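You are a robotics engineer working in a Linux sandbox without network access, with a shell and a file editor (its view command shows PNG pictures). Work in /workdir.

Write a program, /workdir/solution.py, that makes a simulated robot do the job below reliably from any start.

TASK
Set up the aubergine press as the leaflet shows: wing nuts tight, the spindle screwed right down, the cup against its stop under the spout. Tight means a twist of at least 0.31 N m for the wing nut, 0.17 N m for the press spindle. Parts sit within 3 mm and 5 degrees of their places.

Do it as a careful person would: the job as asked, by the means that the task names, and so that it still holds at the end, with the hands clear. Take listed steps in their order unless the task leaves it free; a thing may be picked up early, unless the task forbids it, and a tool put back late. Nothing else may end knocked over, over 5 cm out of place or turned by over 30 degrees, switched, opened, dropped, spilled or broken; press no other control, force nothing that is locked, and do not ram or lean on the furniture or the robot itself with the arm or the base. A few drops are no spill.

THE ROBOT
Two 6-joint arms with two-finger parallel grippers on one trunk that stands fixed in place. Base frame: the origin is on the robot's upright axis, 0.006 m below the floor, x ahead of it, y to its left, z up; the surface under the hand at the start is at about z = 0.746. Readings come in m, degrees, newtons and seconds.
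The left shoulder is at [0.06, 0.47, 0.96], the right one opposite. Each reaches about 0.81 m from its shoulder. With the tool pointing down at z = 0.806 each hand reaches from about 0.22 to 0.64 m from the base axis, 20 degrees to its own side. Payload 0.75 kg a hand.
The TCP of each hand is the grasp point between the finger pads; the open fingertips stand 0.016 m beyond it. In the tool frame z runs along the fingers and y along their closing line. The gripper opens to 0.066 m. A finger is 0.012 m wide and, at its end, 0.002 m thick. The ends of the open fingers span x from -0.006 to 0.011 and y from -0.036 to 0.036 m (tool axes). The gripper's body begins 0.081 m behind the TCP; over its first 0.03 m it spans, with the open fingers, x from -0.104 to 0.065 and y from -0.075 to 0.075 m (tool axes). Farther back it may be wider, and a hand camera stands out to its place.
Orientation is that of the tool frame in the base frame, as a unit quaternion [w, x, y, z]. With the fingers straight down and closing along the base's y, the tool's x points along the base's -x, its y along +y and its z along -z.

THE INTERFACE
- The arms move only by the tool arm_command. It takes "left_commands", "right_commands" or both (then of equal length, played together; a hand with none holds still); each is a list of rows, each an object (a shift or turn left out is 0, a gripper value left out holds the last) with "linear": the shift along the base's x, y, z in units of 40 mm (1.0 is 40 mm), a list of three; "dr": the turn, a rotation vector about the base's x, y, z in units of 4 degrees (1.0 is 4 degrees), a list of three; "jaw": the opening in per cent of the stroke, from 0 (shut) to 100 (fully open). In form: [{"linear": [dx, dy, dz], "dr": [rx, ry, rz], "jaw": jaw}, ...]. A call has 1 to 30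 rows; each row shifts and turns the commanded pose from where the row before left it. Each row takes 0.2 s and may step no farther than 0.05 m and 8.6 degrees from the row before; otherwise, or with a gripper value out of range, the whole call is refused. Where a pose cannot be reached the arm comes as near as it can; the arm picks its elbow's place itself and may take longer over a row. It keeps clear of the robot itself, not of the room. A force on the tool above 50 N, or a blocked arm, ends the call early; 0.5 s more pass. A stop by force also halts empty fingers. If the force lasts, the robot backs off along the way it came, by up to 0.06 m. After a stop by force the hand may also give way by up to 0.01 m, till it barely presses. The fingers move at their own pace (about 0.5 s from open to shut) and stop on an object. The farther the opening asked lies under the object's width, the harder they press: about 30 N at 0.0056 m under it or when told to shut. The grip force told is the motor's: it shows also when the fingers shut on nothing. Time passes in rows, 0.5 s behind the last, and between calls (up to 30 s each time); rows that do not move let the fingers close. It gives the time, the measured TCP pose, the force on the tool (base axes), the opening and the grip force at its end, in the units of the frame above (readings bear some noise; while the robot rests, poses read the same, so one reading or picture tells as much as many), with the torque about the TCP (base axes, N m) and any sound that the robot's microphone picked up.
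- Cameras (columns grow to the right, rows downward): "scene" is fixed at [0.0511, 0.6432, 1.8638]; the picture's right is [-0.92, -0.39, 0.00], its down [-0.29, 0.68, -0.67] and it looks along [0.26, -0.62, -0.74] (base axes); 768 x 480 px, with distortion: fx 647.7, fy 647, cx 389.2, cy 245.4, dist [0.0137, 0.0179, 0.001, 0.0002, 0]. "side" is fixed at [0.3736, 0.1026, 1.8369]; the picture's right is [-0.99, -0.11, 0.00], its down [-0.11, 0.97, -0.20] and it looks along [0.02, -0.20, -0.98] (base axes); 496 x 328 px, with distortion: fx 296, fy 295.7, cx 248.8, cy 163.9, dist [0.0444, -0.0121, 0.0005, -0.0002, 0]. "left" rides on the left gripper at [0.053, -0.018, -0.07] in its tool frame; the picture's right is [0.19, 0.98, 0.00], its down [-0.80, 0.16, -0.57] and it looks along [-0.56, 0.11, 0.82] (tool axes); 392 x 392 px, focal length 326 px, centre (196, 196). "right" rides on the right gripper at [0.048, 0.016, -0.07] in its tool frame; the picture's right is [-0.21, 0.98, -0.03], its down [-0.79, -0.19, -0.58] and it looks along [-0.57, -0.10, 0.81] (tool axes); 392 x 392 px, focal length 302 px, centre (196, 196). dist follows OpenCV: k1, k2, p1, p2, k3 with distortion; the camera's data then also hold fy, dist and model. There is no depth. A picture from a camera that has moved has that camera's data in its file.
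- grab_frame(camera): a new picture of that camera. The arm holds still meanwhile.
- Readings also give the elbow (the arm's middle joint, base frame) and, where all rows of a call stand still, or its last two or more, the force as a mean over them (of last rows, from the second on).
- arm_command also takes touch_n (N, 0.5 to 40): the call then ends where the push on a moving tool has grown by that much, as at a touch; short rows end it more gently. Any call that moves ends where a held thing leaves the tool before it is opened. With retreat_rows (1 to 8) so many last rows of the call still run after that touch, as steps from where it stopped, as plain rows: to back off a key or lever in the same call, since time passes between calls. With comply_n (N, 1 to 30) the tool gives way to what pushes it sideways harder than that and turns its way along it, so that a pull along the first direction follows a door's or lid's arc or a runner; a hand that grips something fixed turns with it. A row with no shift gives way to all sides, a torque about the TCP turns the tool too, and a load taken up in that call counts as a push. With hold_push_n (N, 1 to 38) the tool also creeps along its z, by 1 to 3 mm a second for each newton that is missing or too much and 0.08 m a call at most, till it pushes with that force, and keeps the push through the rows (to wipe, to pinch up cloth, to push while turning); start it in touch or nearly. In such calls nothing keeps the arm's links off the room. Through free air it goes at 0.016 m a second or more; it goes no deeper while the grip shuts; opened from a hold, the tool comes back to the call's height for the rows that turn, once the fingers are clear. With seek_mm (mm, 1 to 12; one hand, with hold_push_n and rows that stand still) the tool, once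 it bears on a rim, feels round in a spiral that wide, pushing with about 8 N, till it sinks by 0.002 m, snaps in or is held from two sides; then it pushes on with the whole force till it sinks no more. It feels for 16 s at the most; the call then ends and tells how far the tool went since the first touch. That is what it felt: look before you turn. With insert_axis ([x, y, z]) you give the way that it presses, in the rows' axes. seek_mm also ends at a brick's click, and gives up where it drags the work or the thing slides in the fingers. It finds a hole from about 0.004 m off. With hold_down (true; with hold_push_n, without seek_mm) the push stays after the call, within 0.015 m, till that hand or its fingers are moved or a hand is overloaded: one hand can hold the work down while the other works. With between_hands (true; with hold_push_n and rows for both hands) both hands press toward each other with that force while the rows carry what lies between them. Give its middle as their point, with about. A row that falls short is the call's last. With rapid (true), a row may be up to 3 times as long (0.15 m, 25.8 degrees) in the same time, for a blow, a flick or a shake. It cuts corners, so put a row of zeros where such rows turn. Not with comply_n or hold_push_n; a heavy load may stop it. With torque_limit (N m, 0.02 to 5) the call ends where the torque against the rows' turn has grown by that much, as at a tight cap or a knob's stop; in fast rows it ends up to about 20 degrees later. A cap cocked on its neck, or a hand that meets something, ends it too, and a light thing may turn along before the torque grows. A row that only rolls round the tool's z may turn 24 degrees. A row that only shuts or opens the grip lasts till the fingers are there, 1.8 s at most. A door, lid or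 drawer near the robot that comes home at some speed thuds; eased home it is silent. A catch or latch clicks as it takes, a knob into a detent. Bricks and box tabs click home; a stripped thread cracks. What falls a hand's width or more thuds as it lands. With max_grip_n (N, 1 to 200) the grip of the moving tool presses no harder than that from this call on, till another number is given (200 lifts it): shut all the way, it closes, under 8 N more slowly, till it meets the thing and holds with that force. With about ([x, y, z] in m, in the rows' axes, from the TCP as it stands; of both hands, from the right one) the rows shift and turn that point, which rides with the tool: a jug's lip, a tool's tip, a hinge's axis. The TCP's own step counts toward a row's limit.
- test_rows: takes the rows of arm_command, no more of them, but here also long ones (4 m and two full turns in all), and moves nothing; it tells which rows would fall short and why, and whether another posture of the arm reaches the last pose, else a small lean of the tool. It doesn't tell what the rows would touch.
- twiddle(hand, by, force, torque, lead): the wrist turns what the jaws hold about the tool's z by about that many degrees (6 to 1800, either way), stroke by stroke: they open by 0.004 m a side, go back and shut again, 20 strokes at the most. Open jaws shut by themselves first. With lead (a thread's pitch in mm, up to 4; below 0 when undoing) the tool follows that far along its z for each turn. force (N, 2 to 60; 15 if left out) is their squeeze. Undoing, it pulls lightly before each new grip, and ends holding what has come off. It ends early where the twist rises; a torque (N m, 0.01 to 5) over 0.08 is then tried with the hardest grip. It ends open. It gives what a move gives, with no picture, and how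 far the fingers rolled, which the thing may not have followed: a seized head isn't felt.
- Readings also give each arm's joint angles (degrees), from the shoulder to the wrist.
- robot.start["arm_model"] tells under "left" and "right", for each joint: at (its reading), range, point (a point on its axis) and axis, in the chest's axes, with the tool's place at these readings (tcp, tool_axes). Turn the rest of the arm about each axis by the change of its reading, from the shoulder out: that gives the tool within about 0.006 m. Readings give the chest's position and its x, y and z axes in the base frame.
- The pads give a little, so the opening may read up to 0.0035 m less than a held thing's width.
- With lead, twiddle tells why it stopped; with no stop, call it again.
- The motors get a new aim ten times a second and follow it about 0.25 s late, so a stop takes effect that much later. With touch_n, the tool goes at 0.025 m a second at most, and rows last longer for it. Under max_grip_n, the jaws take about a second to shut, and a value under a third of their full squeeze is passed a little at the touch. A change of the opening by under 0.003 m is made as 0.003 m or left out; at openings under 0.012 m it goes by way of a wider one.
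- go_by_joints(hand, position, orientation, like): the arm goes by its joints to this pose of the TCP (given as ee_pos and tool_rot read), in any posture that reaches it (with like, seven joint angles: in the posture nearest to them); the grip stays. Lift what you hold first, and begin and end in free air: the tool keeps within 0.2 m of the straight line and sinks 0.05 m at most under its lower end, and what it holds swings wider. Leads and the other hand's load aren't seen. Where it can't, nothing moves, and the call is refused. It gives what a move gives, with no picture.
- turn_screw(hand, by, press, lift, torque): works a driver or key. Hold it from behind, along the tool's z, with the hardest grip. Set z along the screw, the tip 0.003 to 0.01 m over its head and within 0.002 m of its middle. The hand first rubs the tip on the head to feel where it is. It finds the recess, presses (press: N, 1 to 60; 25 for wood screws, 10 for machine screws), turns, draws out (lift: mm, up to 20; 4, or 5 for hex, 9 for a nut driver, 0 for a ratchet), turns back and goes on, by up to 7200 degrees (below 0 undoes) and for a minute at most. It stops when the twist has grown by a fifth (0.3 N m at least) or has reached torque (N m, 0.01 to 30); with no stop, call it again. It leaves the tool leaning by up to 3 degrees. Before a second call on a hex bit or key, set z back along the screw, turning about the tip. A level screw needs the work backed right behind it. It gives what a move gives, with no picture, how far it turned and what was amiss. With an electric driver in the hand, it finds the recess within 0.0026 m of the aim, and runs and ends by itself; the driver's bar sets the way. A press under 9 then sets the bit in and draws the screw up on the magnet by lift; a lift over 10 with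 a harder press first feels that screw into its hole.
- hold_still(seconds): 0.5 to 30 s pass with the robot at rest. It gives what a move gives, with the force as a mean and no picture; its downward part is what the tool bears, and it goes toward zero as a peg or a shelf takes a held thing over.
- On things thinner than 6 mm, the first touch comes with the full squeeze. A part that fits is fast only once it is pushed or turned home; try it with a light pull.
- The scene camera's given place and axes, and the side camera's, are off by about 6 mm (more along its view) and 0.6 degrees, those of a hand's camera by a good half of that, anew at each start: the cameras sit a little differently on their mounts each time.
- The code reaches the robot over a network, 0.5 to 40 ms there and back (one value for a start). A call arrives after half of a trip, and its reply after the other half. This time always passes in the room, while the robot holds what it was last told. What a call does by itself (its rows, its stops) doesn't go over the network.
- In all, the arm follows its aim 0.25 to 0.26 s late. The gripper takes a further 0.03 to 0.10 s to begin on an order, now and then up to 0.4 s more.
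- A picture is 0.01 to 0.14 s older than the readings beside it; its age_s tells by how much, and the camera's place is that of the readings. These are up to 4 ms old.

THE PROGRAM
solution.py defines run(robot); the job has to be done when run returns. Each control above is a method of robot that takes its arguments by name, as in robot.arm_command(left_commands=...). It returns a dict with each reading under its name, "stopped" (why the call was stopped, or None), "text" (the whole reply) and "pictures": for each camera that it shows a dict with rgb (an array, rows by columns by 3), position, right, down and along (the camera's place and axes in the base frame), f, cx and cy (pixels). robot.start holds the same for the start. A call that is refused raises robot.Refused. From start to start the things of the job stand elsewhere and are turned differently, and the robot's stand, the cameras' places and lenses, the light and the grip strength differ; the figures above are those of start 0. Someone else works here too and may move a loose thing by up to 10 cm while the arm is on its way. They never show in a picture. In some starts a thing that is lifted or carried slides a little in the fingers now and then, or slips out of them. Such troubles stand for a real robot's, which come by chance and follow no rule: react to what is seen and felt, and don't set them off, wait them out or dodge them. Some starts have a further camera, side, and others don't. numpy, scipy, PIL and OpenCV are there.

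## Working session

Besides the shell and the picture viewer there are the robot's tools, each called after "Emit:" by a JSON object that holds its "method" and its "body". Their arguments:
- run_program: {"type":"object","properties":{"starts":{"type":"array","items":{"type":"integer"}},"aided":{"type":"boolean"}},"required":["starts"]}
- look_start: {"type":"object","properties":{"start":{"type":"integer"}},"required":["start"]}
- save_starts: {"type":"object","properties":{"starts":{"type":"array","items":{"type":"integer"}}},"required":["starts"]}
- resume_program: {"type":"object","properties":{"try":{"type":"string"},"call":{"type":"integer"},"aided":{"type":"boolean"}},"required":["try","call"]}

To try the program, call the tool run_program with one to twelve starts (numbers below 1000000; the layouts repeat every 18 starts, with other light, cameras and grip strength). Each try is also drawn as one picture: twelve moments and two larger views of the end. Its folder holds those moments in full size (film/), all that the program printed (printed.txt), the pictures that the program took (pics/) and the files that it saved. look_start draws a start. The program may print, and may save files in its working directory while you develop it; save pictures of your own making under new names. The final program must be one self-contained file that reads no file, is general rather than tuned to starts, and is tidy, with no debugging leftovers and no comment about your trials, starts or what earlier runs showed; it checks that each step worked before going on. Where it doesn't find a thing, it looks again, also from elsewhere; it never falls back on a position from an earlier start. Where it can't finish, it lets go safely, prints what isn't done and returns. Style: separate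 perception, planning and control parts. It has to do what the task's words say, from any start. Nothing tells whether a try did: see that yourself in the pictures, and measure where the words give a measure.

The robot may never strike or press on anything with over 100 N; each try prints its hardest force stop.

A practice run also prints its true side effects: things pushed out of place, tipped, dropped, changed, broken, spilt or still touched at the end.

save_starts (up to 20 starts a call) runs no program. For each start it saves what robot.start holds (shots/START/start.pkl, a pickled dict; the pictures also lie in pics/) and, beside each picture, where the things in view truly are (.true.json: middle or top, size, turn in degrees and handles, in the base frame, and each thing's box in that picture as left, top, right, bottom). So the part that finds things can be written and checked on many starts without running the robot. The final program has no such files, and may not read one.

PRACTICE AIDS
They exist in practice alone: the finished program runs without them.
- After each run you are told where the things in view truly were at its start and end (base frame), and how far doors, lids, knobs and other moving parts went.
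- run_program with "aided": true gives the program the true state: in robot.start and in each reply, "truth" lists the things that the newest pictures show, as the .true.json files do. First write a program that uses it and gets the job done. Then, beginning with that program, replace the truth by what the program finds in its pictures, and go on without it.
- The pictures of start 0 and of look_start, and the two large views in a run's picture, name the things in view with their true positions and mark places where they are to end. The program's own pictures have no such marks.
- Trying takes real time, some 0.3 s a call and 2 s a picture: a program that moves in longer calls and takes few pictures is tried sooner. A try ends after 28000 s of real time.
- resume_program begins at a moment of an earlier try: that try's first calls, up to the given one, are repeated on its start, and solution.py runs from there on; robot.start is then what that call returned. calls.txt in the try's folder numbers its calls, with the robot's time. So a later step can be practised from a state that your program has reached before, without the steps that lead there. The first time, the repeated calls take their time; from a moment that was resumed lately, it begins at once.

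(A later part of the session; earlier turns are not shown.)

```bash
cd /workdir && cat src/h_job.py
```

```text
# ======================================================================================
# Skills: looking, taking, setting down, screwing
# ======================================================================================

# Viewpoints high above the table: bearing from the shoulder toward the middle, reach, height, turn, lean, roll.
SURVEY = ((0, 0.28, 1.09, 0, -25, 0), (5, 0.42, 1.12, 25, -10, 15), (8, 0.49, 1.10, 60, 15, 0),
          (20, 0.40, 1.06, -15, 5, -20), (25, 0.29, 1.14, 10, -15, 0), (30, 0.44, 1.06, -35, -15, 0),
          (35, 0.56, 1.10, 20, 40, 20), (42, 0.42, 1.12, 0, 0, -15), (45, 0.58, 1.06, -45, 25, 0),
          (55, 0.45, 1.06, 15, -15, 10), (58, 0.48, 1.10, -70, 5, -10), (50, 0.58, 1.08, -10, 45, 0))
NUT_TWIST = 0.31  # N m
KNOB_SQUEEZE = 12  # N; the knob's lobes prise the fingers apart at about 0.6 N m


class Skills:
    def __init__(self, robot):
        self.link = Link(robot)
        self.rig = Rig(robot.start)
        self.scene = Scene(self.rig)
        self.planner = Planner(self.rig, self.scene)
        self.arms = {hand: Arm(self.link, self.rig, hand) for hand in SIDE}
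        self.origins = {}
        self.fixed_cameras = [name for name in robot.start["pictures"] if name not in SIDE]

    @property
    def plan(self):
        self.planner.note_arms(self.link.joints(), self.link.openings())
        return self.planner

    def view(self, camera):
        return self.rig.view(camera, self.link.picture(camera), self.link.joints(), self.link.openings())

    def move(self, hand, q):
        persist(lambda: self.arms[hand].travel(self.plan.route(hand, q), 0.7 if hand in self.scene.held else 1.0))

    def rest_posture(self, hand):
        return inverse(hand, Pose(shoulder(hand) + [0.24, 0.1 * SIDE[hand], 0.13], tool_axes(20 * DEG * SIDE[hand], 0)))

    def is_parked(self, hand):
        return np.abs(self.arms[hand].q - self.rest_posture(hand)).max() < 5 * DEG

    def park(self, hand):
        if not self.is_parked(hand):
            self.move(hand, self.rest_posture(hand))

    def survey(self, offset=0.0):
        """Pictures of the whole table from both hands and the fixed cameras."""
        views = [self.view(camera) for camera in self.fixed_cameras]
        for hand, arm in self.arms.items():
            inward = -SIDE[hand] * DEG
            for way, reach, height, turn, lean, roll in SURVEY:
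                place = level(shoulder(hand)) + reach * along(way * inward + offset) + height * UP
                axes = tool_axes((way + turn) * inward, lean * DEG, roll * inward)
                arm.travel([arm.q, inverse(hand, Pose(place, axes))])
                views.append(self.view(hand))
            arm.travel([arm.q, self.rest_posture(hand)])
        return views

    def get_ready(self):
        """Calibrates the arms and finds the press and its parts."""
        for hand, arm in self.arms.items():
            arm.travel([arm.q, self.rest_posture(hand)])
            arm.relax()
        views, missing = [], ["table"]
        for offset in (0, 8 * DEG, -8 * DEG):
            views += self.survey(offset)
            calibrate(self.rig, views)
            missing = self.scene.search_all(views)
            if not missing:
                return
        raise Trouble("not found: " + ", ".join(missing))

    def look(self, hand, points, distance, count=2, screens=(), views=()):
        """Adds pictures of these points by one hand's camera, each from another side."""
        views = list(views)
        for _ in range(count):
            self.move(hand, self.plan.lookout(hand, points, distance, [v.pose.p for v in views], screens))
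            views.append(self.view(hand))
        return views

    def refit(self, name, views, spread):
        """Corrects where a thing stands; tells whether all the views show it there."""
        thing = self.scene.things[name]
        fits = [self.scene.fit(name, thing.at(thing.pose.turned(turn * DEG * UP)), views, spread)
                for turn in ((0, 45, -45, 90) if thing.kind == "nut" else (0,))]
        fit = max(filter(None, fits), key=lambda f: f.quality + 0.04 * (f is fits[0]), default=None)
        if fit and fit.weakest > 0.75 * GOOD_FIT[fit.thing.kind]:
            self.scene.things[name] = fit.thing
            return True
        return False

    def refit_held(self, hand, views, spread):
        fit = EdgeFit(self.rig, self.scene.held[hand], views, spread, self.scene.others(None), hand)
        if fit.quality > 0.9 * GOOD_FIT[fit.thing.kind]:
            self.scene.held[hand] = fit.thing
            return True
        return False

    def find(self, name):
        """Looks for a thing that is not where it was: about that place first, then all over the table."""
        last = self.scene.things[name]
        hand = "left" if last.pose.p[1] > -0.05 else "right"
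        self.park(OTHER[hand])
        below = level(last.pose.p) + self.rig.table * UP
        around = np.array([below + 0.08 * along(a * DEG) + 0.02 * UP for a in range(0, 360, 45)])
        views = self.look(hand, around, 0.36, 3, [Thing("zone", Pose(below), solids=[Tube(130, 0, 60)])])
        if not self.scene.search_again(name, views + [self.view(camera) for camera in self.fixed_cameras]):
            self.park(hand)
            if not self.scene.search_again(name, self.survey()):
                raise Trouble(f"the {name} is not to be found")

    def reach(self, name, hand, hold, opening):
        """Takes two close looks at a thing and sets the open fingers about it; tells whether it was at its place."""
        arm, things = self.arms[hand], self.scene.things
        self.park(OTHER[hand])
        arm.jaws(JAW_STROKE)
        eye = approach(things[name].pose @ hold)[0] @ self.rig.mount(hand).p
        self.move(hand, self.plan.lookout(hand, things[name].surface()[::4], 0.19, [eye]))
        views = [self.view(hand)]
        if not self.refit(name, views, upright_leeway(PARTS[name], 2)):
            return False
        self.move(hand, self.rig.joints(hand, approach(things[name].pose @ hold)[0]))
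        views.append(self.view(hand))
        if not any(self.refit(name, chosen, upright_leeway(PARTS[name], 2)) for chosen in (views, views[1:])):
            return False
        _, above, grasp = approach(things[name].pose @ hold)
        arm.jaws(opening)
        arm.slide(above)
        arm.relax()
        arm.settle(above, aside=1.5 * MM, height=4 * MM)
        if not self.scene.has_gone(name, [self.view(hand)], 0.6):
            arm.slide(grasp.shifted(2 * MM * UP), 0.25)
            if arm.tool.p[2] - grasp.p[2] < 12 * MM and arm.settle(grasp, height=1.3 * MM):
                return True
        say("REACH failed", arm.miss(grasp, (0, 0, 0))[:3] / MM)
        arm.relax()
        self.withdraw(hand)
        return False

    def grasp(self, hand, thing, grip, force):
        """Shuts the fingers; tells whether they stopped at the thing's width."""
        arm = self.arms[hand]
        arm.jaws(0.0, force)
        say("opening %.1f for %.1f" % (arm.opening / MM, grip.width * thing.scale))
        return arm.opening > 1 * MM and -4.5 < arm.opening / MM - grip.width * thing.scale < 3 + 0.1 * grip.width

    def take(self, name, leg):
        """Takes hold of a thing; tells whether that worked."""
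        hand, things = leg.hold.hand, self.scene.things
        arm = self.arms[hand]
        things[name] = things[name].at(leg.start)
        if not self.reach(name, hand, leg.hold.tool, opening_for(leg.hold.grip)):
            return False
        if not self.grasp(hand, things[name], leg.hold.grip, HANDLING[PARTS[name]].force):
            arm.jaws(opening_for(leg.hold.grip))
            self.withdraw(hand)
            return False
        held = arm.tool.inverse() @ things[name].pose
        held = held.shifted([0, leg.hold.tool.inverse().p[1] - held.p[1], 0])
        self.origins[hand] = name, things[name].pose
        self.scene.held[hand] = things.pop(name).at(held)
        return True

    def hoist(self, hand):
        """Lifts the held thing; where it is too heavy for that, draws it nearer first."""
        arm, kind = self.arms[hand], self.scene.held[hand].kind
        for _ in range(3):
            start = arm.tool
            if arm.lift(HANDLING[kind].lift * MM):
                say("load %.1f" % arm.load, tr(kind, arm.tool.p))
                self.refit_held(hand, [self.view(hand)], leeway((1.5, 1, 1.5), (3, 3, 3)))
                return
            say("TOO HEAVY", (arm.tool.p - start.p) / MM, tr(kind, arm.tool.p))
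            arm.load /= 2
            arm.slide(start, 0.3)
            arm.slide(self.plan.drag(hand), 0.3)
            self.origins[hand] = self.origins[hand][0], self.origins[hand][1].shifted(level(arm.tool.p - start.p))
            say("dragged", (arm.tool.p - start.p) / MM, tr(kind, arm.tool.p))
        raise Trouble(f"the {kind} can't be lifted")

    def refit_base(self, base, views):
        """Corrects where the press stands, and the part of it that takes the next one."""
        for name in dict.fromkeys(("press", base)):
            self.refit(name, views, leeway((1.5, 1.5, 1), (0, 0, 0.3 * (name in SYMMETRY))))

    def measure(self, hand, base, points):
        """Sees, with both hands' cameras, where the held thing is against its base."""
        views = self.look(OTHER[hand], points, 0.17 + norm(np.ptp(points, axis=0)) / 2, views=[self.view(hand)])
        self.park(OTHER[hand])
        if base:
            self.refit_base(base, views)
        return any(self.refit_held(hand, views, leeway((2 * wide,) * 3, (3 * wide,) * 3)) for wide in (1, 3))

    def tool_for(self, hand, pose):
        """The tool's pose that brings the held thing to this pose."""
        return pose @ self.scene.held[hand].pose.inverse()

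    def withdraw(self, hand):
        away, above, _ = approach(self.arms[hand].tool)
        self.arms[hand].slide(above, 0.3)
        self.arms[hand].slide(away)

    def let_go(self, hand, pose=None):
        """Opens the hand, takes it away, and notes where the thing comes to rest."""
        arm = self.arms[hand]
        held, width = self.scene.held.pop(hand), arm.opening
        self.scene.things[self.origins[hand][0]] = held.at(pose or arm.tool @ held.pose)
        arm.load = 0.0
        arm.relax()
        arm.jaws(width + 8 * MM)
        arm.jaws(width + 21 * MM)
        self.withdraw(hand)

    def insert(self, hand, base, seat, depth):
        """Lowers the held thing into its seat, a pose in its base's frame, which it enters from this height."""
        arm, things = self.arms[hand], self.scene.things
        for _ in range(4):
            pose = things[base].pose @ seat if base else seat
            hover = (depth + HOVER) * UP + 1.5 * MM * arm.load * unit(level(shoulder(hand) - pose.p))
            self.move(hand, self.rig.joints(hand, self.tool_for(hand, pose).shifted(hover)))
            arm.relax()
            surface = self.scene.held[hand].at(pose.shifted((depth + HOVER / 2) * UP)).surface()
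            if not self.measure(hand, base, surface[surface[:, 2] < surface[:, 2].min() + 0.03][::3]):
                continue
            pose = things[base].pose @ seat if base else seat
            goal, point = self.tool_for(hand, pose), self.scene.held[hand].pose.p
            if self.enter(arm, goal, point, depth):
                if not base or self.scene.held[hand].kind not in THREADS or self.engage(hand):
                    return
            arm.relax()
            arm.slide(arm.tool.shifted((depth + HOVER + arm.miss(goal, point)[2]) * UP), 0.3)
        raise Trouble(f"the {self.origins[hand][0]} does not go into its seat")

    def enter(self, arm, goal, point, depth):
        """Lines a held point up above a rim and lowers it to the goal; tells whether it got there."""
        arm.slide(goal.shifted((depth + 15 * MM) * UP), 0.3)
        arm.relax()
        arm.settle(goal.shifted((depth + 11 * MM) * UP), point, 0.9 * MM, 4 * MM, 0.8 * DEG)
        if depth > 15 * MM:
            if arm.lower(goal.shifted((depth - 9 * MM) * UP), point) > 0:
                say("blocked at the rim")
                return False
            arm.slide(goal.shifted(6 * MM * UP), 0.3)
        kind = self.scene.held[arm.hand].kind
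        beyond = (10 if kind in THREADS else 4) * MM
        left = arm.lower(goal.shifted(-beyond * UP), point, gently=kind == "cup") - beyond
        say("left %.1f" % (left / MM), tr(self.scene.held[arm.hand].kind, arm.tool @ point))
        return left < 4 * MM

    def engage(self, hand):
        """Turns the held thing into its thread; tells whether it then withstands a light pull."""
        arm = self.arms[hand]
        start, axis = arm.tool, arm.tool @ self.scene.held[hand].pose.p
        angle = -self.plan.room_to_turn(hand, axis)
        arm.swing(axis, angle, start.turned(angle * UP, axis).shifted(-3 * MM * UP), 0.5)
        low = arm.tool
        try:
            arm.slide(low.shifted(10 * MM * UP), 0.2)
        except Halted:
            return True
        risen = arm.tool.p[2] - low.p[2]
        say("engage %.0f risen %.1f" % (angle / DEG, risen / MM), tr(self.scene.held[hand].kind, axis), arm.opening)
        arm.relax()
        return risen < 5 * MM

    def centre(self, hand, spot):
        """Slides the held thing, just clear of what it stands on, to this spot."""
        arm, held = self.arms[hand], self.scene.held[hand].pose
        now = arm.tool @ held
        goal = self.tool_for(hand, Pose(level(spot) + (now.p[2] + 1.5 * MM) * UP, rot_z(now.yaw)))
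        way = level(goal.p - arm.tool.p)
        if norm(way) > 8 * MM:
            arm.slide(goal.shifted(-4 * MM * unit(way)), 0.15)
        arm.settle(goal, held.p, 0.6 * MM, 1.2 * MM, tries=8)
        say("centred", arm.miss(goal, held.p)[:3] / MM, tr(self.scene.held[hand].kind, arm.tool @ held.p))

    def put_back(self, hand):
        """Sets the held thing down where it was taken or, failing that, on what is below it."""
        arm = self.arms[hand]
        try:
            self.insert(hand, None, self.origins[hand][1], HANDLING[self.scene.held[hand].kind].lift * MM - 20 * MM)
        except Trouble:
            if arm.opening > 1 * MM:
                arm.lower(arm.tool.shifted((self.rig.table + 0.02 - arm.tool.p[2]) * UP))
        self.let_go(hand)

    def make_safe(self):
        """Frees the hands after a mishap; tells whether a thing has slipped out of one."""
        lost = False
        for hand, arm in self.arms.items():
            if hand in self.scene.held:
                arm.jaws(0.0, HANDLING[self.scene.held[hand].kind].force)
                if arm.opening > 1 * MM:
                    self.put_back(hand)
                else:
                    lost = True
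                    self.let_go(hand)
            elif not self.is_parked(hand):
                arm.jaws(arm.opening + 16 * MM)
                self.withdraw(hand)
        return lost

    def note_turn(self, name, turn):
        """Notes that a thing has been turned, and has gone along its thread."""
        thing = self.scene.things[name]
        sunk = THREADS[thing.kind].pitch * thing.scale * MM * turn / (2 * math.pi)
        self.scene.things[name] = thing.at(thing.pose.turned(turn * UP).shifted(sunk * UP))

    def screw_nut(self, name):
        """Runs a started nut down and forces it on until it is tight."""
        for _ in range(8):
            self.run_down(name)
            if self.force_on(name):
                return
        raise Trouble(f"the {name} does not get tight")

    def run_down(self, name):
        """Pushes a nut round by its wings, half a turn a stroke, until it sticks."""
        things, stance = self.scene.things, self.plan.stance(name)
        arm, stuck = self.arms[stance.hand], False
        say("STANCE", stance.hand, np.degrees(stance[1:]), "%.0f" % (bearing(things[name].pose.p - shoulder(arm.hand)) / DEG))
        self.park(OTHER[arm.hand])
        arm.jaws(0.0)
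        self.move(arm.hand, self.rig.joints(arm.hand, poke_pose(things[name], stance, math.pi).shifted(HOVER * UP)))
        for _ in range(30):
            self.refit(name, [self.view(arm.hand)], leeway((0.6, 0.6, 0.6), (0, 0, 10)))
            if stuck:
                return
            nut, angle = things[name], stroke_start(things[name], stance)
            say("STROKE", "%.0f" % (angle / DEG), nut.pose.p / MM, "%.0f" % (nut.pose.yaw / DEG % 180), tr("nut", nut.pose.p))
            set_down(arm, poke_pose(nut, stance, angle), FINGER_END)
            stuck = sweep(arm, nut, stance)
            self.note_turn(name, poke_place(nut, stance, arm.tool)[0] - angle + WING_GAP)
            arm.relax()
            arm.slide(arm.tool.shifted(HOVER * UP), 1.0)
            arm.slide(poke_pose(things[name], stance, math.pi).shifted(HOVER * UP), 1.0)
        raise Trouble(f"the {name} does not go down")

    def force_on(self, name):
        """Tightens a nut that has come down on its seat; tells whether that worked."""
        things, (hand, wing, tool) = self.scene.things, self.plan.crank(name)
        arm, things[name] = self.arms[hand], things[name].at(wing)
        self.park(OTHER[hand])
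        arm.jaws(JAW_STROKE)
        self.move(hand, self.rig.joints(hand, backed_off(tool)))
        self.refit(name, [self.view(hand)], leeway((1, 1, 0.6), (0, 0, 3)))
        nut, tool = things[name], things[name].pose @ (wing.inverse() @ tool)
        say("CRANK", hand, "lean %.0f" % (180 - tool.tilt / DEG), "wing %.0f from heading, %.0f from radial" % ((wing.yaw - bearing(tool.r[:, 2])) / DEG % 360, (wing.yaw - bearing(wing.p - shoulder(hand))) / DEG % 360), "%.0f" % (nut.pose.yaw / DEG % 180), tr("nut", nut.pose.p))
        set_down(arm, tool.shifted(8 * MM * wing.r[:, 1]), finger_edge(tool.r))
        arm.settle(tool.shifted(1.5 * MM * wing.r[:, 1]), finger_edge(tool.r), 1 * MM, 1.2 * MM, 3 * DEG, 5)
        arm.relax()
        twist = press_home(arm, nut, finger_edge(tool.r))
        say("TWIST %.2f" % twist, bool(self.view(hand)))
        arm.relax()
        self.withdraw(hand)
        return twist > 1.25 * NUT_TWIST

    def screw_spindle(self, name):
        """Turns a started spindle by its knob, a sixth of a turn a stroke, until it is tight."""
        things, stance = self.scene.things, self.plan.stance(name)
        arm, start = self.arms[stance.hand], knob_pose(things[name], stance, stroke_start(things[name], stance))
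        say("STANCE", stance.hand, np.degrees(stance[1:]), "%.0f" % (bearing(things[name].pose.p - shoulder(arm.hand)) / DEG))
        if not self.reach(name, arm.hand, things[name].pose.inverse() @ start, JAW_STROKE):
            raise Trouble(f"the {name} is not on its thread")
        for _ in range(80):
            tight = False
            if self.grasp(arm.hand, things[name], KNOB, KNOB_SQUEEZE):
                before = arm.heading
                tight = wrench(arm, things[name], stance)
                self.note_turn(name, wrap(arm.heading - before))
                say("stroke %.0f" % (wrap(arm.heading - before) / DEG), things[name].pose.p / MM, "%.0f" % (things[name].pose.yaw / DEG % 60), tr("spindle"))
            arm.relax()
            arm.jaws(JAW_STROKE)
            if tight:
                return self.withdraw(arm.hand)
            self.swing_back(name, stance)
        raise Trouble(f"the {name} does not get tight")

    def swing_back(self, name, stance):
        """Takes the open fingers round the knob to where the next stroke begins, as the hand's camera sees it."""
        arm, things = self.arms[stance.hand], self.scene.things
        angle = stroke_start(things[name], stance)
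        for _ in range(3):
            turn = wrap(stance.heading + angle - arm.heading)
            arm.swing(things[name].pose.p, turn, knob_pose(things[name], stance, angle), 1.2)
            views = [self.view(arm.hand)]
            if not self.refit(name, views, leeway((0.7, 0.7, 0.7), (0, 0, 6))):
                self.refit(name, views, leeway((2, 2, 2), (0, 0, 20)))
            planned, angle = angle, stroke_start(things[name], stance)
            if abs(angle - planned) < 6 * DEG:
                break
        arm.settle(knob_pose(things[name], stance, angle), (0, 0, 0), 1.5 * MM, 2 * MM, 2 * DEG, 6)


def set_down(arm, pose, point):
    """Brings the tool down from above, so that this point of it is where the pose has it."""
    arm.slide(pose.shifted(HOVER * UP), 1.0)
    arm.relax()
    arm.slide(pose)
    arm.settle(pose, point, 1.5 * MM, 2 * MM, 3 * DEG, 4)


def sweep(arm, nut, stance):
    """Pushes a wing round to the far side with the fingers' end; tells whether it stuck on the way."""
    tolerance, step = np.array([1.2 * MM, 1.2 * MM, 1.5 * MM, 3 * DEG, 3 * DEG, 3 * DEG]), 20 * DEG
    angle, drag, stalls = poke_place(nut, stance, arm.tool)[0], 1.0, 0
    for _ in range(24):
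        goal = max(angle - step, SWEEP_END)
        force = drag * along(stance.heading + goal - 90 * DEG)
        arm.nudge(poke_pose(nut, stance, goal), FINGER_END, tolerance, force=force)
        before, (angle, out, _) = angle, poke_place(nut, stance, arm.tool)
        say("   sweep %.0f drag %.1f" % (angle / DEG, drag), np.array(poke_place(nut, stance, arm.tool)[1:]), (tr("nut", nut.pose.p) + "]").split("]")[1][:11], "%.0f" % norm(arm.link.reply[arm.hand + "_force"]))
        drag = float(np.clip(drag + 1.5 * (angle - goal) / step, 1, 8))
        stalls = stalls + 1 if before - angle < step / 4 else 0
        if stalls == 3 or abs(out - WING_SPOT[0]) > 4.5:  # the fingers may slide along a wing that has stuck
            return True
        if angle < SWEEP_END + step / 2:
            break
    return False


def press_home(arm, nut, edge):
    """Pushes ever harder on a wing with a finger's edge; gives the twist that the nut has borne at the least."""
    tolerance, twists = np.array([1 * MM, 1 * MM, 1.2 * MM, 3 * DEG, 3 * DEG, 3 * DEG]), [0.0, 0.0]
    for force in range(2, 46, 2):
        place = nut.own(arm.tool @ edge)
        turn, stray = bearing(place) - bearing(PRESS_SPOT), norm(place[:2]) - norm(PRESS_SPOT[:2])
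        if not (-40 * DEG < turn < 15 * DEG and abs(stray) < 5 and abs(place[2] - PRESS_SPOT[2]) < 6):
            break
        way, face = nut.pose.yaw + 0.6 * turn - 90 * DEG, -arm.tool.r[:, 0]  # the fingers bend by the rest of the turn
        share = face @ along(way) + 0.2 * abs(face[2])  # friction up or down the wing may add to the torque
        twists.append(-arm.roll_torque / edge[1] / share * norm(place[:2]) * nut.scale * MM)
        say("   press %.0f N: %.0f r %.1f z %.1f" % (force - 2, turn / DEG, norm(place[:2]), place[2]), (tr("nut", nut.pose.p) + "]").split("]")[1][:11], "twist %.2f roll %.2f" % (twists[-1], arm.roll_torque), np.round(arm.link.reply[arm.hand + "_force"] @ rot_z(way + math.pi)), (arm.aim + arm.band(arm.q)[0] - arm.q) / DEG)
        if np.mean(twists[-3:]) > 1.5 * NUT_TWIST:
            break
        spot = nut.point(*rot_z(turn - 3 * DEG) @ PRESS_SPOT)
        arm.nudge(arm.tool.shifted(spot - arm.tool @ edge), edge, tolerance, force=force * along(way - 1.3 * DEG * stray))
    return np.convolve(twists, np.ones(3) / 3).max()


def wrench(arm, spindle, stance):
    """Turns the gripped knob to the stroke's end; tells whether it stopped so hard that it prised the fingers apart."""
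    narrowest = arm.opening
    for _ in range(7):
        angle = wrap(arm.heading - stance.heading)
        if angle < 3 * DEG - KNOB_SWING:
            break
        goal = max(angle - 16 * DEG, -KNOB_SWING)
        arm.swing(spindle.pose.p, goal - angle, knob_pose(spindle, stance, goal))
        say("   wrench", self_text(arm), tr("spindle")[20:])
        narrowest = min(narrowest, arm.opening)
        if arm.opening > narrowest + 1.2 * MM and arm.roll_torque / arm.tool.r[2, 2] > 0.17:
            return True
    return False
```

```bash
cd /workdir && cat src/f_plan.py
```

```text
# ======================================================================================
# Planning
# ======================================================================================

Grip = namedtuple("Grip", "point turn pad width cost", defaults=(0.0,))
Grip.__doc__ = """A way to hold a thing (mm, degrees): its point between the pads, the tool's heading from its x axis,
how far that point lies behind the fingertips, and its width there."""
Handling = namedtuple("Handling", "grips leans force lift")
Handling.__doc__ = """How a kind of thing is carried: the tool's leans, best first, the squeeze (N), the lift (mm)."""
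Thread = namedtuple("Thread", "pitch travel")
Thread.__doc__ = """How far a thing sinks with each turn, and from where it is set on to where it is tight (mm)."""
Place = namedtuple("Place", "poses entry sweep", defaults=(0.0,))
Place.__doc__ = """One end of a carry: poses that will do, the offset of the way in, a turn to leave room for."""
Hold = namedtuple("Hold", "cost hand grip tool")
Hold.__doc__ = """A grip by one hand at one lean; tool is the tool's pose in the thing's frame."""
Leg = namedtuple("Leg", "cost hold start goal")
Leg.__doc__ = """One carry, with the thing's pose at each end."""
Stance = namedtuple("Stance", "hand lean heading")
Stance.__doc__ = """The hand that screws a thing, the tool's lean, and the heading from which its strokes are counted."""

BOSS, WING_TIPS, KNOB = Grip((0, 0, 8.5), 0, 3, 18), Grip((0, 0, 14.5), 90, 7, 46), Grip((0, 0, 87), 30, 10, 50)
HANDLING = {
    "basket": Handling([Grip((0, y, 72), 0, 9, 4) for y in (47.4, -47.4)], (10, 20, 30, 38, 45), 200, 35),
    "plunger": Handling([Grip((0, 0, 37), 0, 7, 30)], (25, 35, 42, 46, 50, 54, 12, 0), 200, 30),
    "tube": Handling([Grip((0, 0, 140), 0, 12, 20)], (50, 60, 40, 70, 30, 78, 20), 200, 45),
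    "crossbar": Handling([Grip((-x, 0, 9), 0, 4, 34, 0.02 * x) for x in (0, 14, 28)], (20, 30, 38, 44, 49, 10), 200, 35),
    "nut": Handling([BOSS._replace(turn=a, cost=0.04 * abs(a)) for a in (0, -14, 14)]
                    + [WING_TIPS._replace(turn=90 + a, cost=1.2 + 0.1 * abs(a)) for a in (0, -8, 8)],
                    (15, 22, 28, 34, 40, 46, 5), 200, 30),
    "spindle": Handling([KNOB], (15, 25, 32, 39, 46, 53, 60, 5), 200, 50),
    "cup": Handling([Grip((0, 0, 31), 0, 9, 55)], (30, 38, 43, 48, 20, 53, 10), 15, 30),
}
THREADS = {"nut": Thread(1.25, 8.3), "spindle": Thread(2.0, 20.0)}
JOINT_LOW = np.radians([-167, -96, 30, -167, 15, -167])
JOINT_HIGH = np.radians([167, 67, 165, 167, 119, 167])
JOINT_RAMP = np.radians([15, 8, 25, 15, 20, 15])
PAD_MIDDLE, FINGERTIP = 3.0, 16.0
FINGER_END = np.array([PAD_MIDDLE, 0.0, FINGERTIP]) * MM
WING_SPOT = np.array([16.5, 6.0, 13.0])  # where the fingers' end is as it pushes a wing: along it, behind it, up (mm)
PRESS_SPOT = np.array([18.0, 2.2, 14.0])  # where a finger's edge meets a wing to force it on (mm)
WING_GAP, SWEEP_END, KNOB_SWING = 18 * DEG, 8 * DEG, 30 * DEG
BASKET_WEIGHT = 6.3  # N at the most; the other parts are light
HOVER = 24 * MM
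RELAY_COST = 1.5


def finger_probes():
    """Points on the skin of a finger whose pad is at y = 0."""
    zs, sections = (-80, -55, -35, 16), np.array([(-24, 31, 6, 26), (-24, 31, 5.5, 26), (-19, 25, 3.5, 22), (-3, 9, 0, 2)])
    points = []
    for z in (*range(-80, -24, 8), *range(-24, 17, 5)):
        x0, x1, y0, y1 = (np.interp(z, zs, values) for values in sections.T)
        points += [(x, y, z) for x in np.linspace(x0, x1, 2 + int((x1 - x0) / 9)) for y in (y0, y1)]
        points += [(x, (y0 + y1) / 2, z) for x in (x0, x1)]
    return np.array(points) * MM


FINGER_PROBES = finger_probes()
BODY_BALLS = np.array([(1, y, -92, 24) for y in range(-60, 61, 15)] + [(-2, 0, z, 36) for z in (-125, -150, -175)]
                      + [(-84, 0, -118, 36), (-52, 0, -122, 28)]) * MM


def joint_room(q):
    """For each joint, how far it is from full stretch, a straight wrist or its end: 0 there, 1 when well clear."""
    return np.minimum(np.minimum(q - JOINT_LOW, JOINT_HIGH - q) / JOINT_RAMP, 1)


def strain(q):
    room = joint_room(q)
    return math.inf if room.min() < -0.15 else float(((1 - room) ** 2 - 10 * np.minimum(room, 0)).sum())


def lifting_power(hand, tool):
    """The weight (N) that the shoulder's motor can raise there, against the friction that comes with it."""
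    arm_lever, load_lever = (norm(level(tool @ [0, 0, z] - shoulder(hand))) for z in (-0.1, 0.0))
    return (7.0 - 7.8 * arm_lever) / load_lever


def spun(pose, step_deg):
    """The pose turned about its own axis in steps all the way round."""
    return [pose @ Pose(r=rot_z(a * DEG)) for a in range(0, 360, step_deg)]


def approach(grasp):
    """The tool's poses on the way to a grasp: where it takes a last look, above the grasp, and the grasp."""
    above = grasp.shifted(0.028 * UP)
    return [above.shifted(-0.04 * grasp.r[:, 2]).turned(0.15 * np.cross(UP, grasp.r[:, 2])), above, grasp]


def backed_off(tool):
    return tool.shifted(-0.06 * tool.r[:, 2])


def alike(thing):
    """The poses in which the thing would look just as it does."""
    return spun(thing.pose, SYMMETRY.get(thing.kind, 10))


def grip_pose(grip, scale, lean):
    """The tool's pose in the thing's frame."""
    axes = tool_axes(grip.turn * DEG, lean)
    return Pose((np.multiply(grip.point, scale) - axes @ [PAD_MIDDLE, 0, FINGERTIP - grip.pad]) * MM, axes)


def opening_for(grip):
    return min((grip.width + 20) * MM, JAW_STROKE)


def holds(thing):
    handling = HANDLING[thing.kind]
    return [Hold(0.08 * rank + grip.cost, hand, grip, grip_pose(grip, thing.scale, lean * DEG))
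            for hand in SIDE for rank, lean in enumerate(handling.leans) for grip in handling.grips]


def best_leg(thing, takes, puts):
    """The cheapest carry, given each hold's best (cost, pose) at its two ends."""
    legs = []
    for hold, take, put in zip(holds(thing), takes, puts):
        if take and put:
            overload = max(BASKET_WEIGHT * (thing.kind == "basket") - lifting_power(hold.hand, take[1] @ hold.tool), 0)
            legs.append(Leg(hold.cost + take[0] + 1.5 * (put[0] + overload), hold, take[1], put[1]))
    return min(legs, key=lambda leg: leg.cost, default=Leg(math.inf, None, None, None))


def poke_pose(nut, stance, angle, spot=WING_SPOT):
    """The tool's pose with the end of its shut fingers behind a wing that stands at this angle."""
    axes = tool_axes(stance.heading, stance.lean)
    return Pose(nut.pose.p + rot_z(stance.heading + angle) @ spot * nut.scale * MM - axes @ FINGER_END, axes)


def poke_place(nut, stance, tool):
    """The angle of a wing that the fingers' end touches, and how far out and how high (mm) it does so."""
    offset = (tool @ FINGER_END - nut.pose.p) / (nut.scale * MM)
    out = math.sqrt(max(norm(offset[:2]) ** 2 - WING_SPOT[1] ** 2, 0))
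    angle = bearing(offset) - math.atan2(WING_SPOT[1], out) - stance.heading
    return wrap(angle - 115 * DEG) + 115 * DEG, out, offset[2]


def finger_edge(axes):
    """The front corner of the lower one of the open fingers, in the frame of a tool with these axes."""
    return np.array([-2.5, math.copysign(34, -axes[2, 1]), FINGERTIP]) * MM


def crank_pose(nut, stance):
    """The tool's pose with the edge of one open finger on the wing that lies along the nut's x axis. The finger is
    then a crank on the wrist, so the wrist's torque tells how hard it pushes."""
    way = nut.pose.yaw - 90 * DEG - stance.heading
    axes = tool_axes(stance.heading, stance.lean, -math.atan2(math.sin(way), math.cos(way) * math.cos(stance.lean)))
    return Pose(nut.point(*PRESS_SPOT) - axes @ finger_edge(axes), axes)


def stroke_start(thing, stance):
    """The angle at which the next stroke begins: behind a wing that can be pushed away, or on two flats of a knob."""
    yaw = thing.pose.yaw - stance.heading
    if thing.kind == "nut":
        return wrap(yaw - 124 * DEG, math.pi) + 124 * DEG + WING_GAP
    return min(wrap(yaw + (KNOB.turn - 12) * DEG, 60 * DEG) + 12 * DEG, KNOB_SWING + 6 * DEG)


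def working_poses(thing, stance):
    """The tool's poses while it screws a thing, from the highest to the lowest."""
    if thing.kind == "nut":
        poses, top = [poke_pose(thing, stance, angle * DEG) for angle in range(10, 231, 55)], HOVER
    else:
        poses, top = [knob_pose(thing, stance, share * KNOB_SWING) for share in np.linspace(-1.2, 1.2, 9)], 0.0
    return [pose.shifted(height * UP) for height in (top, -THREADS[thing.kind].travel * MM) for pose in poses]


def knob_pose(spindle, stance, angle):
    square = rot_z(stance.heading + angle - KNOB.turn * DEG)
    return Pose(spindle.pose.p, square) @ grip_pose(KNOB, spindle.scale, stance.lean)


def cheapest(options, extra_cost):
    """The option (cost, ...) that is cheapest once a dear extra cost is added, or None."""
    best = None
    for option in sorted((o for o in options if o[0] < math.inf), key=lambda o: o[0]):
        if best and option[0] >= best[0]:
            break
        cost = option[0] + extra_cost(*option[1:])
        if cost < (best[0] if best else math.inf):
            best = (cost, *option[1:])
    return best


def crowding(clearance, least, ample):
    return math.inf if clearance < least else 2 * max(0.0, (ample - clearance) / (ample - least)) ** 2


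class Planner:
    """Chooses grips, viewpoints and free routes. It moves nothing."""

    def __init__(self, rig, scene):
        self.rig, self.scene = rig, scene
        self.arms = {}

    def note_arms(self, joints, openings):
        self.arms = {hand: (joints[hand], openings[hand]) for hand in SIDE}

    def obstacles(self, hand=None, without=None):
        """The things about, and with a hand named, the other arm and its load."""
        things = self.scene.others(without) + [Thing("trunk", Pose())]
        if hand:
            (q, opening), load = self.arms[OTHER[hand]], self.scene.held.get(OTHER[hand])
            things += self.rig.bodies(OTHER[hand], q, opening)
            things += [load.at(self.rig.tool(OTHER[hand], q) @ load.pose)] if load else []
        return things

    def balls(self, hand, qs, opening, load):
        """Middles (posture x ball x 3) and radii of balls that cover the arm and its load."""
        finger, camera = FINGER_PROBES + [0, opening / 2, 0], self.rig.mount(hand) @ [0, 0, -13 * MM]
        points = np.vstack([finger, finger * [1, -1, 1]] + ([load.surface()] if load else []))
        balls = np.vstack([np.pad(points, ((0, 0), (0, 1))), BODY_BALLS, [*camera, 14 * MM],
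                           [32 * MM, camera[1], -84 * MM, 10 * MM]])
        middles = []
        for q in qs:
            hinges, tool = self.rig.limbs(hand, q)
            middles.append(np.vstack([tool @ balls[:, :3], np.linspace(hinges[1], hinges[2], 8)]))
        return np.array(middles), np.concatenate([balls[:, 3], np.full(8, 40 * MM)])

    def clearance(self, hand, qs, opening, obstacles, load=None, finger_bonus=0.0, floor=0.015):
        """For each posture the least distance, up to 5 cm, to the obstacles and to a floor above the table."""
        middles, radii = self.balls(hand, qs, opening, load)
        radii = np.broadcast_to(np.where(radii, radii, -finger_bonus), middles.shape[:2])
        gaps = np.minimum(middles[..., 2] - np.minimum(radii, 9 * radii) - self.rig.table - floor, 0.05)
        for thing in obstacles:
            near = thing.bounds_distance(middles) - radii < gaps.min(1, keepdims=True)
            if near.any():
                gaps[near] = np.minimum(gaps[near], thing.distance(middles[near]) - radii[near])
        return gaps.min(1)

    def blend(self, hand, a, b):
        """Postures from a to b; a load tilts no more than it must. None if the arm can't follow them."""
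        shares = np.linspace(0, 1, 3 + int(np.abs((b - a) * [1, 1, 0.7, 0.4, 0.4, 0.4]).max() / (1.2 * DEG)))
        qs = a + np.outer(shares, b - a)
        if hand in self.scene.held:
            ups = [self.rig.tool(hand, q).r[2] for q in (a, b)]
            for i, share in enumerate(shares):
                hinges, tool = self.rig.limbs(hand, qs[i])
                righting = np.cross(tool.r @ unit(ups[0] + share * (ups[1] - ups[0])), UP)
                qs[i] = self.rig.joints(hand, tool.turned(righting, hinges[2]))
            room = joint_room(qs)
            if np.abs(np.diff(qs, axis=0)).max() > 15 * DEG or room.min() < min(room[[0, -1]].min(), -0.15) - 0.2:
                return None
            if self.scene.held[hand].kind == "basket" and self.overtaxes(hand, qs):
                return None
        return qs

    def overtaxes(self, hand, qs):
        """Whether the shoulder has to raise the basket where it may be too weak, and is weaker than where it is now."""
        now, *powers = (lifting_power(hand, forward(hand, q)) for q in (self.arms[hand][0], *qs[1:]))
        rises = np.maximum(-np.diff(qs[:, 1]), 0)
        return rises[np.less(powers, min(BASKET_WEIGHT, now - 0.1))].sum() > 1 * DEG

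    def drag(self, hand):
        """The tool's pose after drawing its load over the table, past the other things, to where it lifts best."""
        (q, opening), load, options = self.arms[hand], self.scene.held[hand], []
        tool, obstacles = self.rig.tool(hand, q), self.obstacles(hand)
        for turn, length in itertools.product(range(-60, 61, 20), (0.03, 0.06, 0.09)):
            goal = tool.shifted(length * along(bearing(shoulder(hand) - tool.p) + turn * DEG))
            qs = [self.rig.joints(hand, pose) for pose in straight(tool, goal, 6)[1:]]
            options.append((max(map(strain, qs)) - lifting_power(hand, goal), goal, qs))
        best = cheapest(options, lambda goal, qs: crowding(
            self.clearance(hand, qs, opening, obstacles, load, floor=-0.05).min(), 5 * MM, 15 * MM))
        if best is None:
            raise Trouble(f"the {load.kind} can't be drawn nearer")
        return best[1]

    def retreats(self, hand, q):
        """The posture itself, and some with the tool higher and nearer to the shoulder."""
        tool = self.rig.tool(hand, q)
        inward = unit(level(shoulder(hand) - tool.p))
        qs = [self.rig.joints(hand, tool.shifted(up * UP + back * inward))
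              for up in (0.0, 0.04, 0.1, 0.18, 0.28) for back in (0.0, 0.05, 0.12, 0.22) if up or back]
        return [q] + [v for v in qs if strain(v) < math.inf]

    def route(self, hand, goal):
        """Finely spaced postures that lead the arm, with what it holds, to the goal posture."""
        (start, opening), load = self.arms[hand], self.scene.held.get(hand)
        obstacles, known = self.obstacles(hand), {}
        ends = np.array([self.rig.tool(hand, q).p for q in (start, goal)])
        end_gaps = self.clearance(hand, [start, goal], opening, obstacles, load)

        def stretch(a, b, margin):
            key = a.tobytes() + b.tobytes()
            if key not in known:
                qs, least = self.blend(hand, a, b), -1.0
                if qs is not None:
                    places = np.array([self.rig.tool(hand, q).p for q in qs])
                    gaps = self.clearance(hand, qs, opening, obstacles, load)
                    excused = (end_gaps - 2 * MM + 0.12 * norm(places[:, None] - ends)).min(1)
                    least = gaps[gaps < excused].min(initial=1.0)
                known[key] = qs, least
            return known[key][0] if known[key][1] > margin else None

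        ways = [[start, a, b, goal] for a in self.retreats(hand, start) for b in self.retreats(hand, goal)]
        ways.sort(key=lambda way: np.abs(np.diff(way, axis=0)[:, :3]).max(1).sum())
        for margin in (0.035, 0.02, 0.008):
            for way in ways:
                if all(stretch(way[i], way[i + 1], margin) is not None for i in (0, 2, 1)):
                    return np.vstack([stretch(a, b, margin) for a, b in zip(way, way[1:])])
        raise Trouble(f"the {hand} arm has no free route")

    def lookout(self, hand, points, distance, eyes=(), screens=()):
        """A posture from which the hand's camera sees the points well, and not as the eyes before did."""
        middle, obstacles, options = points.mean(0), self.obstacles(hand) + list(screens), []
        for turn, lean, far in itertools.product(range(-90, 91, 15), range(-25, 56, 16), (1, 1.3, 1.7, 2.2)):
            axes = tool_axes(bearing(middle - shoulder(hand)) + turn * DEG, lean * DEG)
            camera = Pose(r=axes) @ self.rig.mount(hand)
            ray = camera.r @ unit([0, -0.17, 1])
            q = self.rig.joints(hand, Pose(middle - far * distance * ray - camera.p, axes))
            sameness = sum(4 * max(0.0, 1 - norm(np.cross(ray, unit(middle - eye))) / 0.75) for eye in eyes)
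            cost = strain(q) + 1.5 * far + sameness + 0.3 * np.abs(q - self.arms[hand][0]).max()
            options.append((cost, q, middle - far * distance * ray))

        def hindrance(q, eye):
            cost = crowding(self.clearance(hand, [q], JAW_STROKE, obstacles)[0], 0.028, 0.045)
            if cost < math.inf:
                lifted = points + 3 * MM * unit(eye - points)
                cost += 6 * np.any([thing.hides(eye, lifted) for thing in obstacles], axis=0).mean()
            return cost

        best = cheapest(options, hindrance)
        if best is None:
            raise Trouble(f"the {hand} camera can't be brought into view")
        return best[1]

    def tightness(self, hand, qs, opening, obstacles):
        gaps = self.clearance(hand, qs, opening, obstacles, finger_bonus=3 * MM, floor=0.0)
        return crowding(gaps.min(), 3 * MM, 13 * MM)

    def best_end(self, name, hold, place):
        """The cheapest (cost, pose) among the poses at one end of a carry with this hold, or None."""
        options = []
        for pose in place.poses:
            tool = pose @ hold.tool
            if tool.r[2, 2] < 0 and strain(self.rig.joints(hold.hand, tool)) < math.inf:
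                tools = [tool.shifted(t * place.entry) for t in (1, 0.6, 0.3)] + approach(tool)
                tools += [tool.turned(t * place.sweep * UP, pose.p) for t in (0.5, 1) if place.sweep]
                qs = np.array([self.rig.joints(hold.hand, t) for t in tools])
                cost = max(map(strain, qs)) + 0.05 * (np.ptp(qs, axis=0).max() ** 4 + qs[0, 5] ** 2) + 6 * pose.tilt
                if name == "basket":  # far out, its weight adds so much friction that the arm can hardly lift it
                    cost += 200 * max(norm(level(tool.p - shoulder(hold.hand))) - 0.6, 0.0) ** 2
                options.append((cost, pose, qs))
        obstacles = self.obstacles(without=name)
        return cheapest(options, lambda pose, qs: self.tightness(hold.hand, qs, opening_for(hold.grip), obstacles))

    def ends(self, name, place):
        return [self.best_end(name, hold, place) for hold in holds(self.scene.things[name])]

    def spare_places(self, name, thing):
        """Free places on the table where both hands reach, the roomiest first."""
        obstacles, places = self.obstacles(without=name), []
        spots = np.array(list(itertools.product(np.arange(0.25, 0.46, 0.02), np.arange(-0.14, 0.15, 0.02),
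                                                [self.rig.table])))
        for yaw in range(0, 180, 20) if SYMMETRY.get(thing.kind) == 180 else [0]:
            points = spots[:, None] + thing.at(Pose(r=rot_z(yaw * DEG))).surface()[::3]
            room = np.min([obstacle.distance(points).min(1) for obstacle in obstacles], axis=0)
            for side in (-0.05, 0.05):
                best = np.argmax(np.minimum(room, 0.07) - 0.25 * norm(spots[:, :2] - [0.3, side]))
                if room[best] > 0.02:
                    places.append((room[best], Place(alike(thing.at(Pose(spots[best], rot_z(yaw * DEG)))), HOVER * UP)))
        return [place for _, place in sorted(places, key=lambda item: -item[0])]

    def carry(self, name, place):
        """The whole cost, the next carry toward the place, and the spare place where that ends, if the thing has to
        change hands or be taken anew."""
        thing = self.scene.things[name]
        takes, puts = self.ends(name, Place(alike(thing), HANDLING[thing.kind].lift * MM * UP)), self.ends(name, place)
        direct = best_leg(thing, takes, puts)
        options = [(direct.cost, direct, None)]
        if direct.cost > RELAY_COST and thing.kind != "spindle":
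            for spare in self.spare_places(name, thing):
                between = self.ends(name, spare)
                first = best_leg(thing, takes, between)
                options.append((first.cost + best_leg(thing, between, puts).cost + RELAY_COST, first, spare))
        return min(options, key=lambda option: option[0])

    def room_to_turn(self, hand, axis):
        """How far, up to a quarter turn, the tool can swing clockwise about the upright through this point."""
        (q, opening), room = self.arms[hand], 20 * DEG
        tool, obstacles = self.rig.tool(hand, q), self.obstacles(hand)
        while room < 89 * DEG:
            turned = tool.turned(-(room + 8 * DEG) * UP, axis)
            qs = [self.rig.joints(hand, turned.shifted(height * UP)) for height in (0.0, HOVER)]
            if max(map(strain, qs)) + self.tightness(hand, qs, opening + 21 * MM, obstacles) == math.inf:
                break
            room += 5 * DEG
        return room

    def stance(self, name):
        """The easiest stance from which a thing can be screwed all the way down."""
        thing, options = self.scene.things[name], []
        for hand, lean, turn in itertools.product(SIDE, range(24, 61, 3), range(-30, 31, 10)):
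            stance = Stance(hand, lean * DEG, bearing(thing.pose.p - shoulder(hand)) + turn * DEG)
            qs = [self.rig.joints(hand, pose) for pose in working_poses(thing, stance)]
            options.append((max(map(strain, qs)) + 0.025 * lean + 0.01 * abs(turn), stance, qs))
        obstacles, opening = self.obstacles(without=name), 0.0 if thing.kind == "nut" else JAW_STROKE
        best = cheapest(options, lambda stance, qs: self.tightness(stance.hand, qs[:len(qs) // 2], opening, obstacles))
        if best is None:
            raise Trouble(f"no hand can turn the {name}")
        return best[1]

    def crank(self, name):
        """How best to force a nut on: the hand, the nut's pose with the wing to push along x, and the tool's pose."""
        nut, options = self.scene.things[name], []
        for hand, wing, lean, turn in itertools.product(SIDE, alike(nut), range(24, 61, 4), range(-30, 31, 10)):
            stance = Stance(hand, lean * DEG, bearing(wing.p - shoulder(hand)) + turn * DEG)
            angle = (wing.yaw - stance.heading) / DEG % 360
            if 40 < angle < 172:
                tool = crank_pose(nut.at(wing), stance)
                qs = [self.rig.joints(hand, pose) for pose in (backed_off(tool), tool.shifted(HOVER * UP), tool)]
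                cost = 2 * max(map(strain, qs)) + 0.025 * lean + 0.005 * abs(turn) + 0.015 * abs(angle - 150)
                options.append((cost, qs, hand, wing, tool))
        obstacles = self.obstacles(without=name)
        best = cheapest(options, lambda qs, hand, *_: self.tightness(hand, qs, JAW_STROKE, obstacles))
        if best is None:
            raise Trouble(f"no hand can tighten the {name}")
        return best[2:]
```

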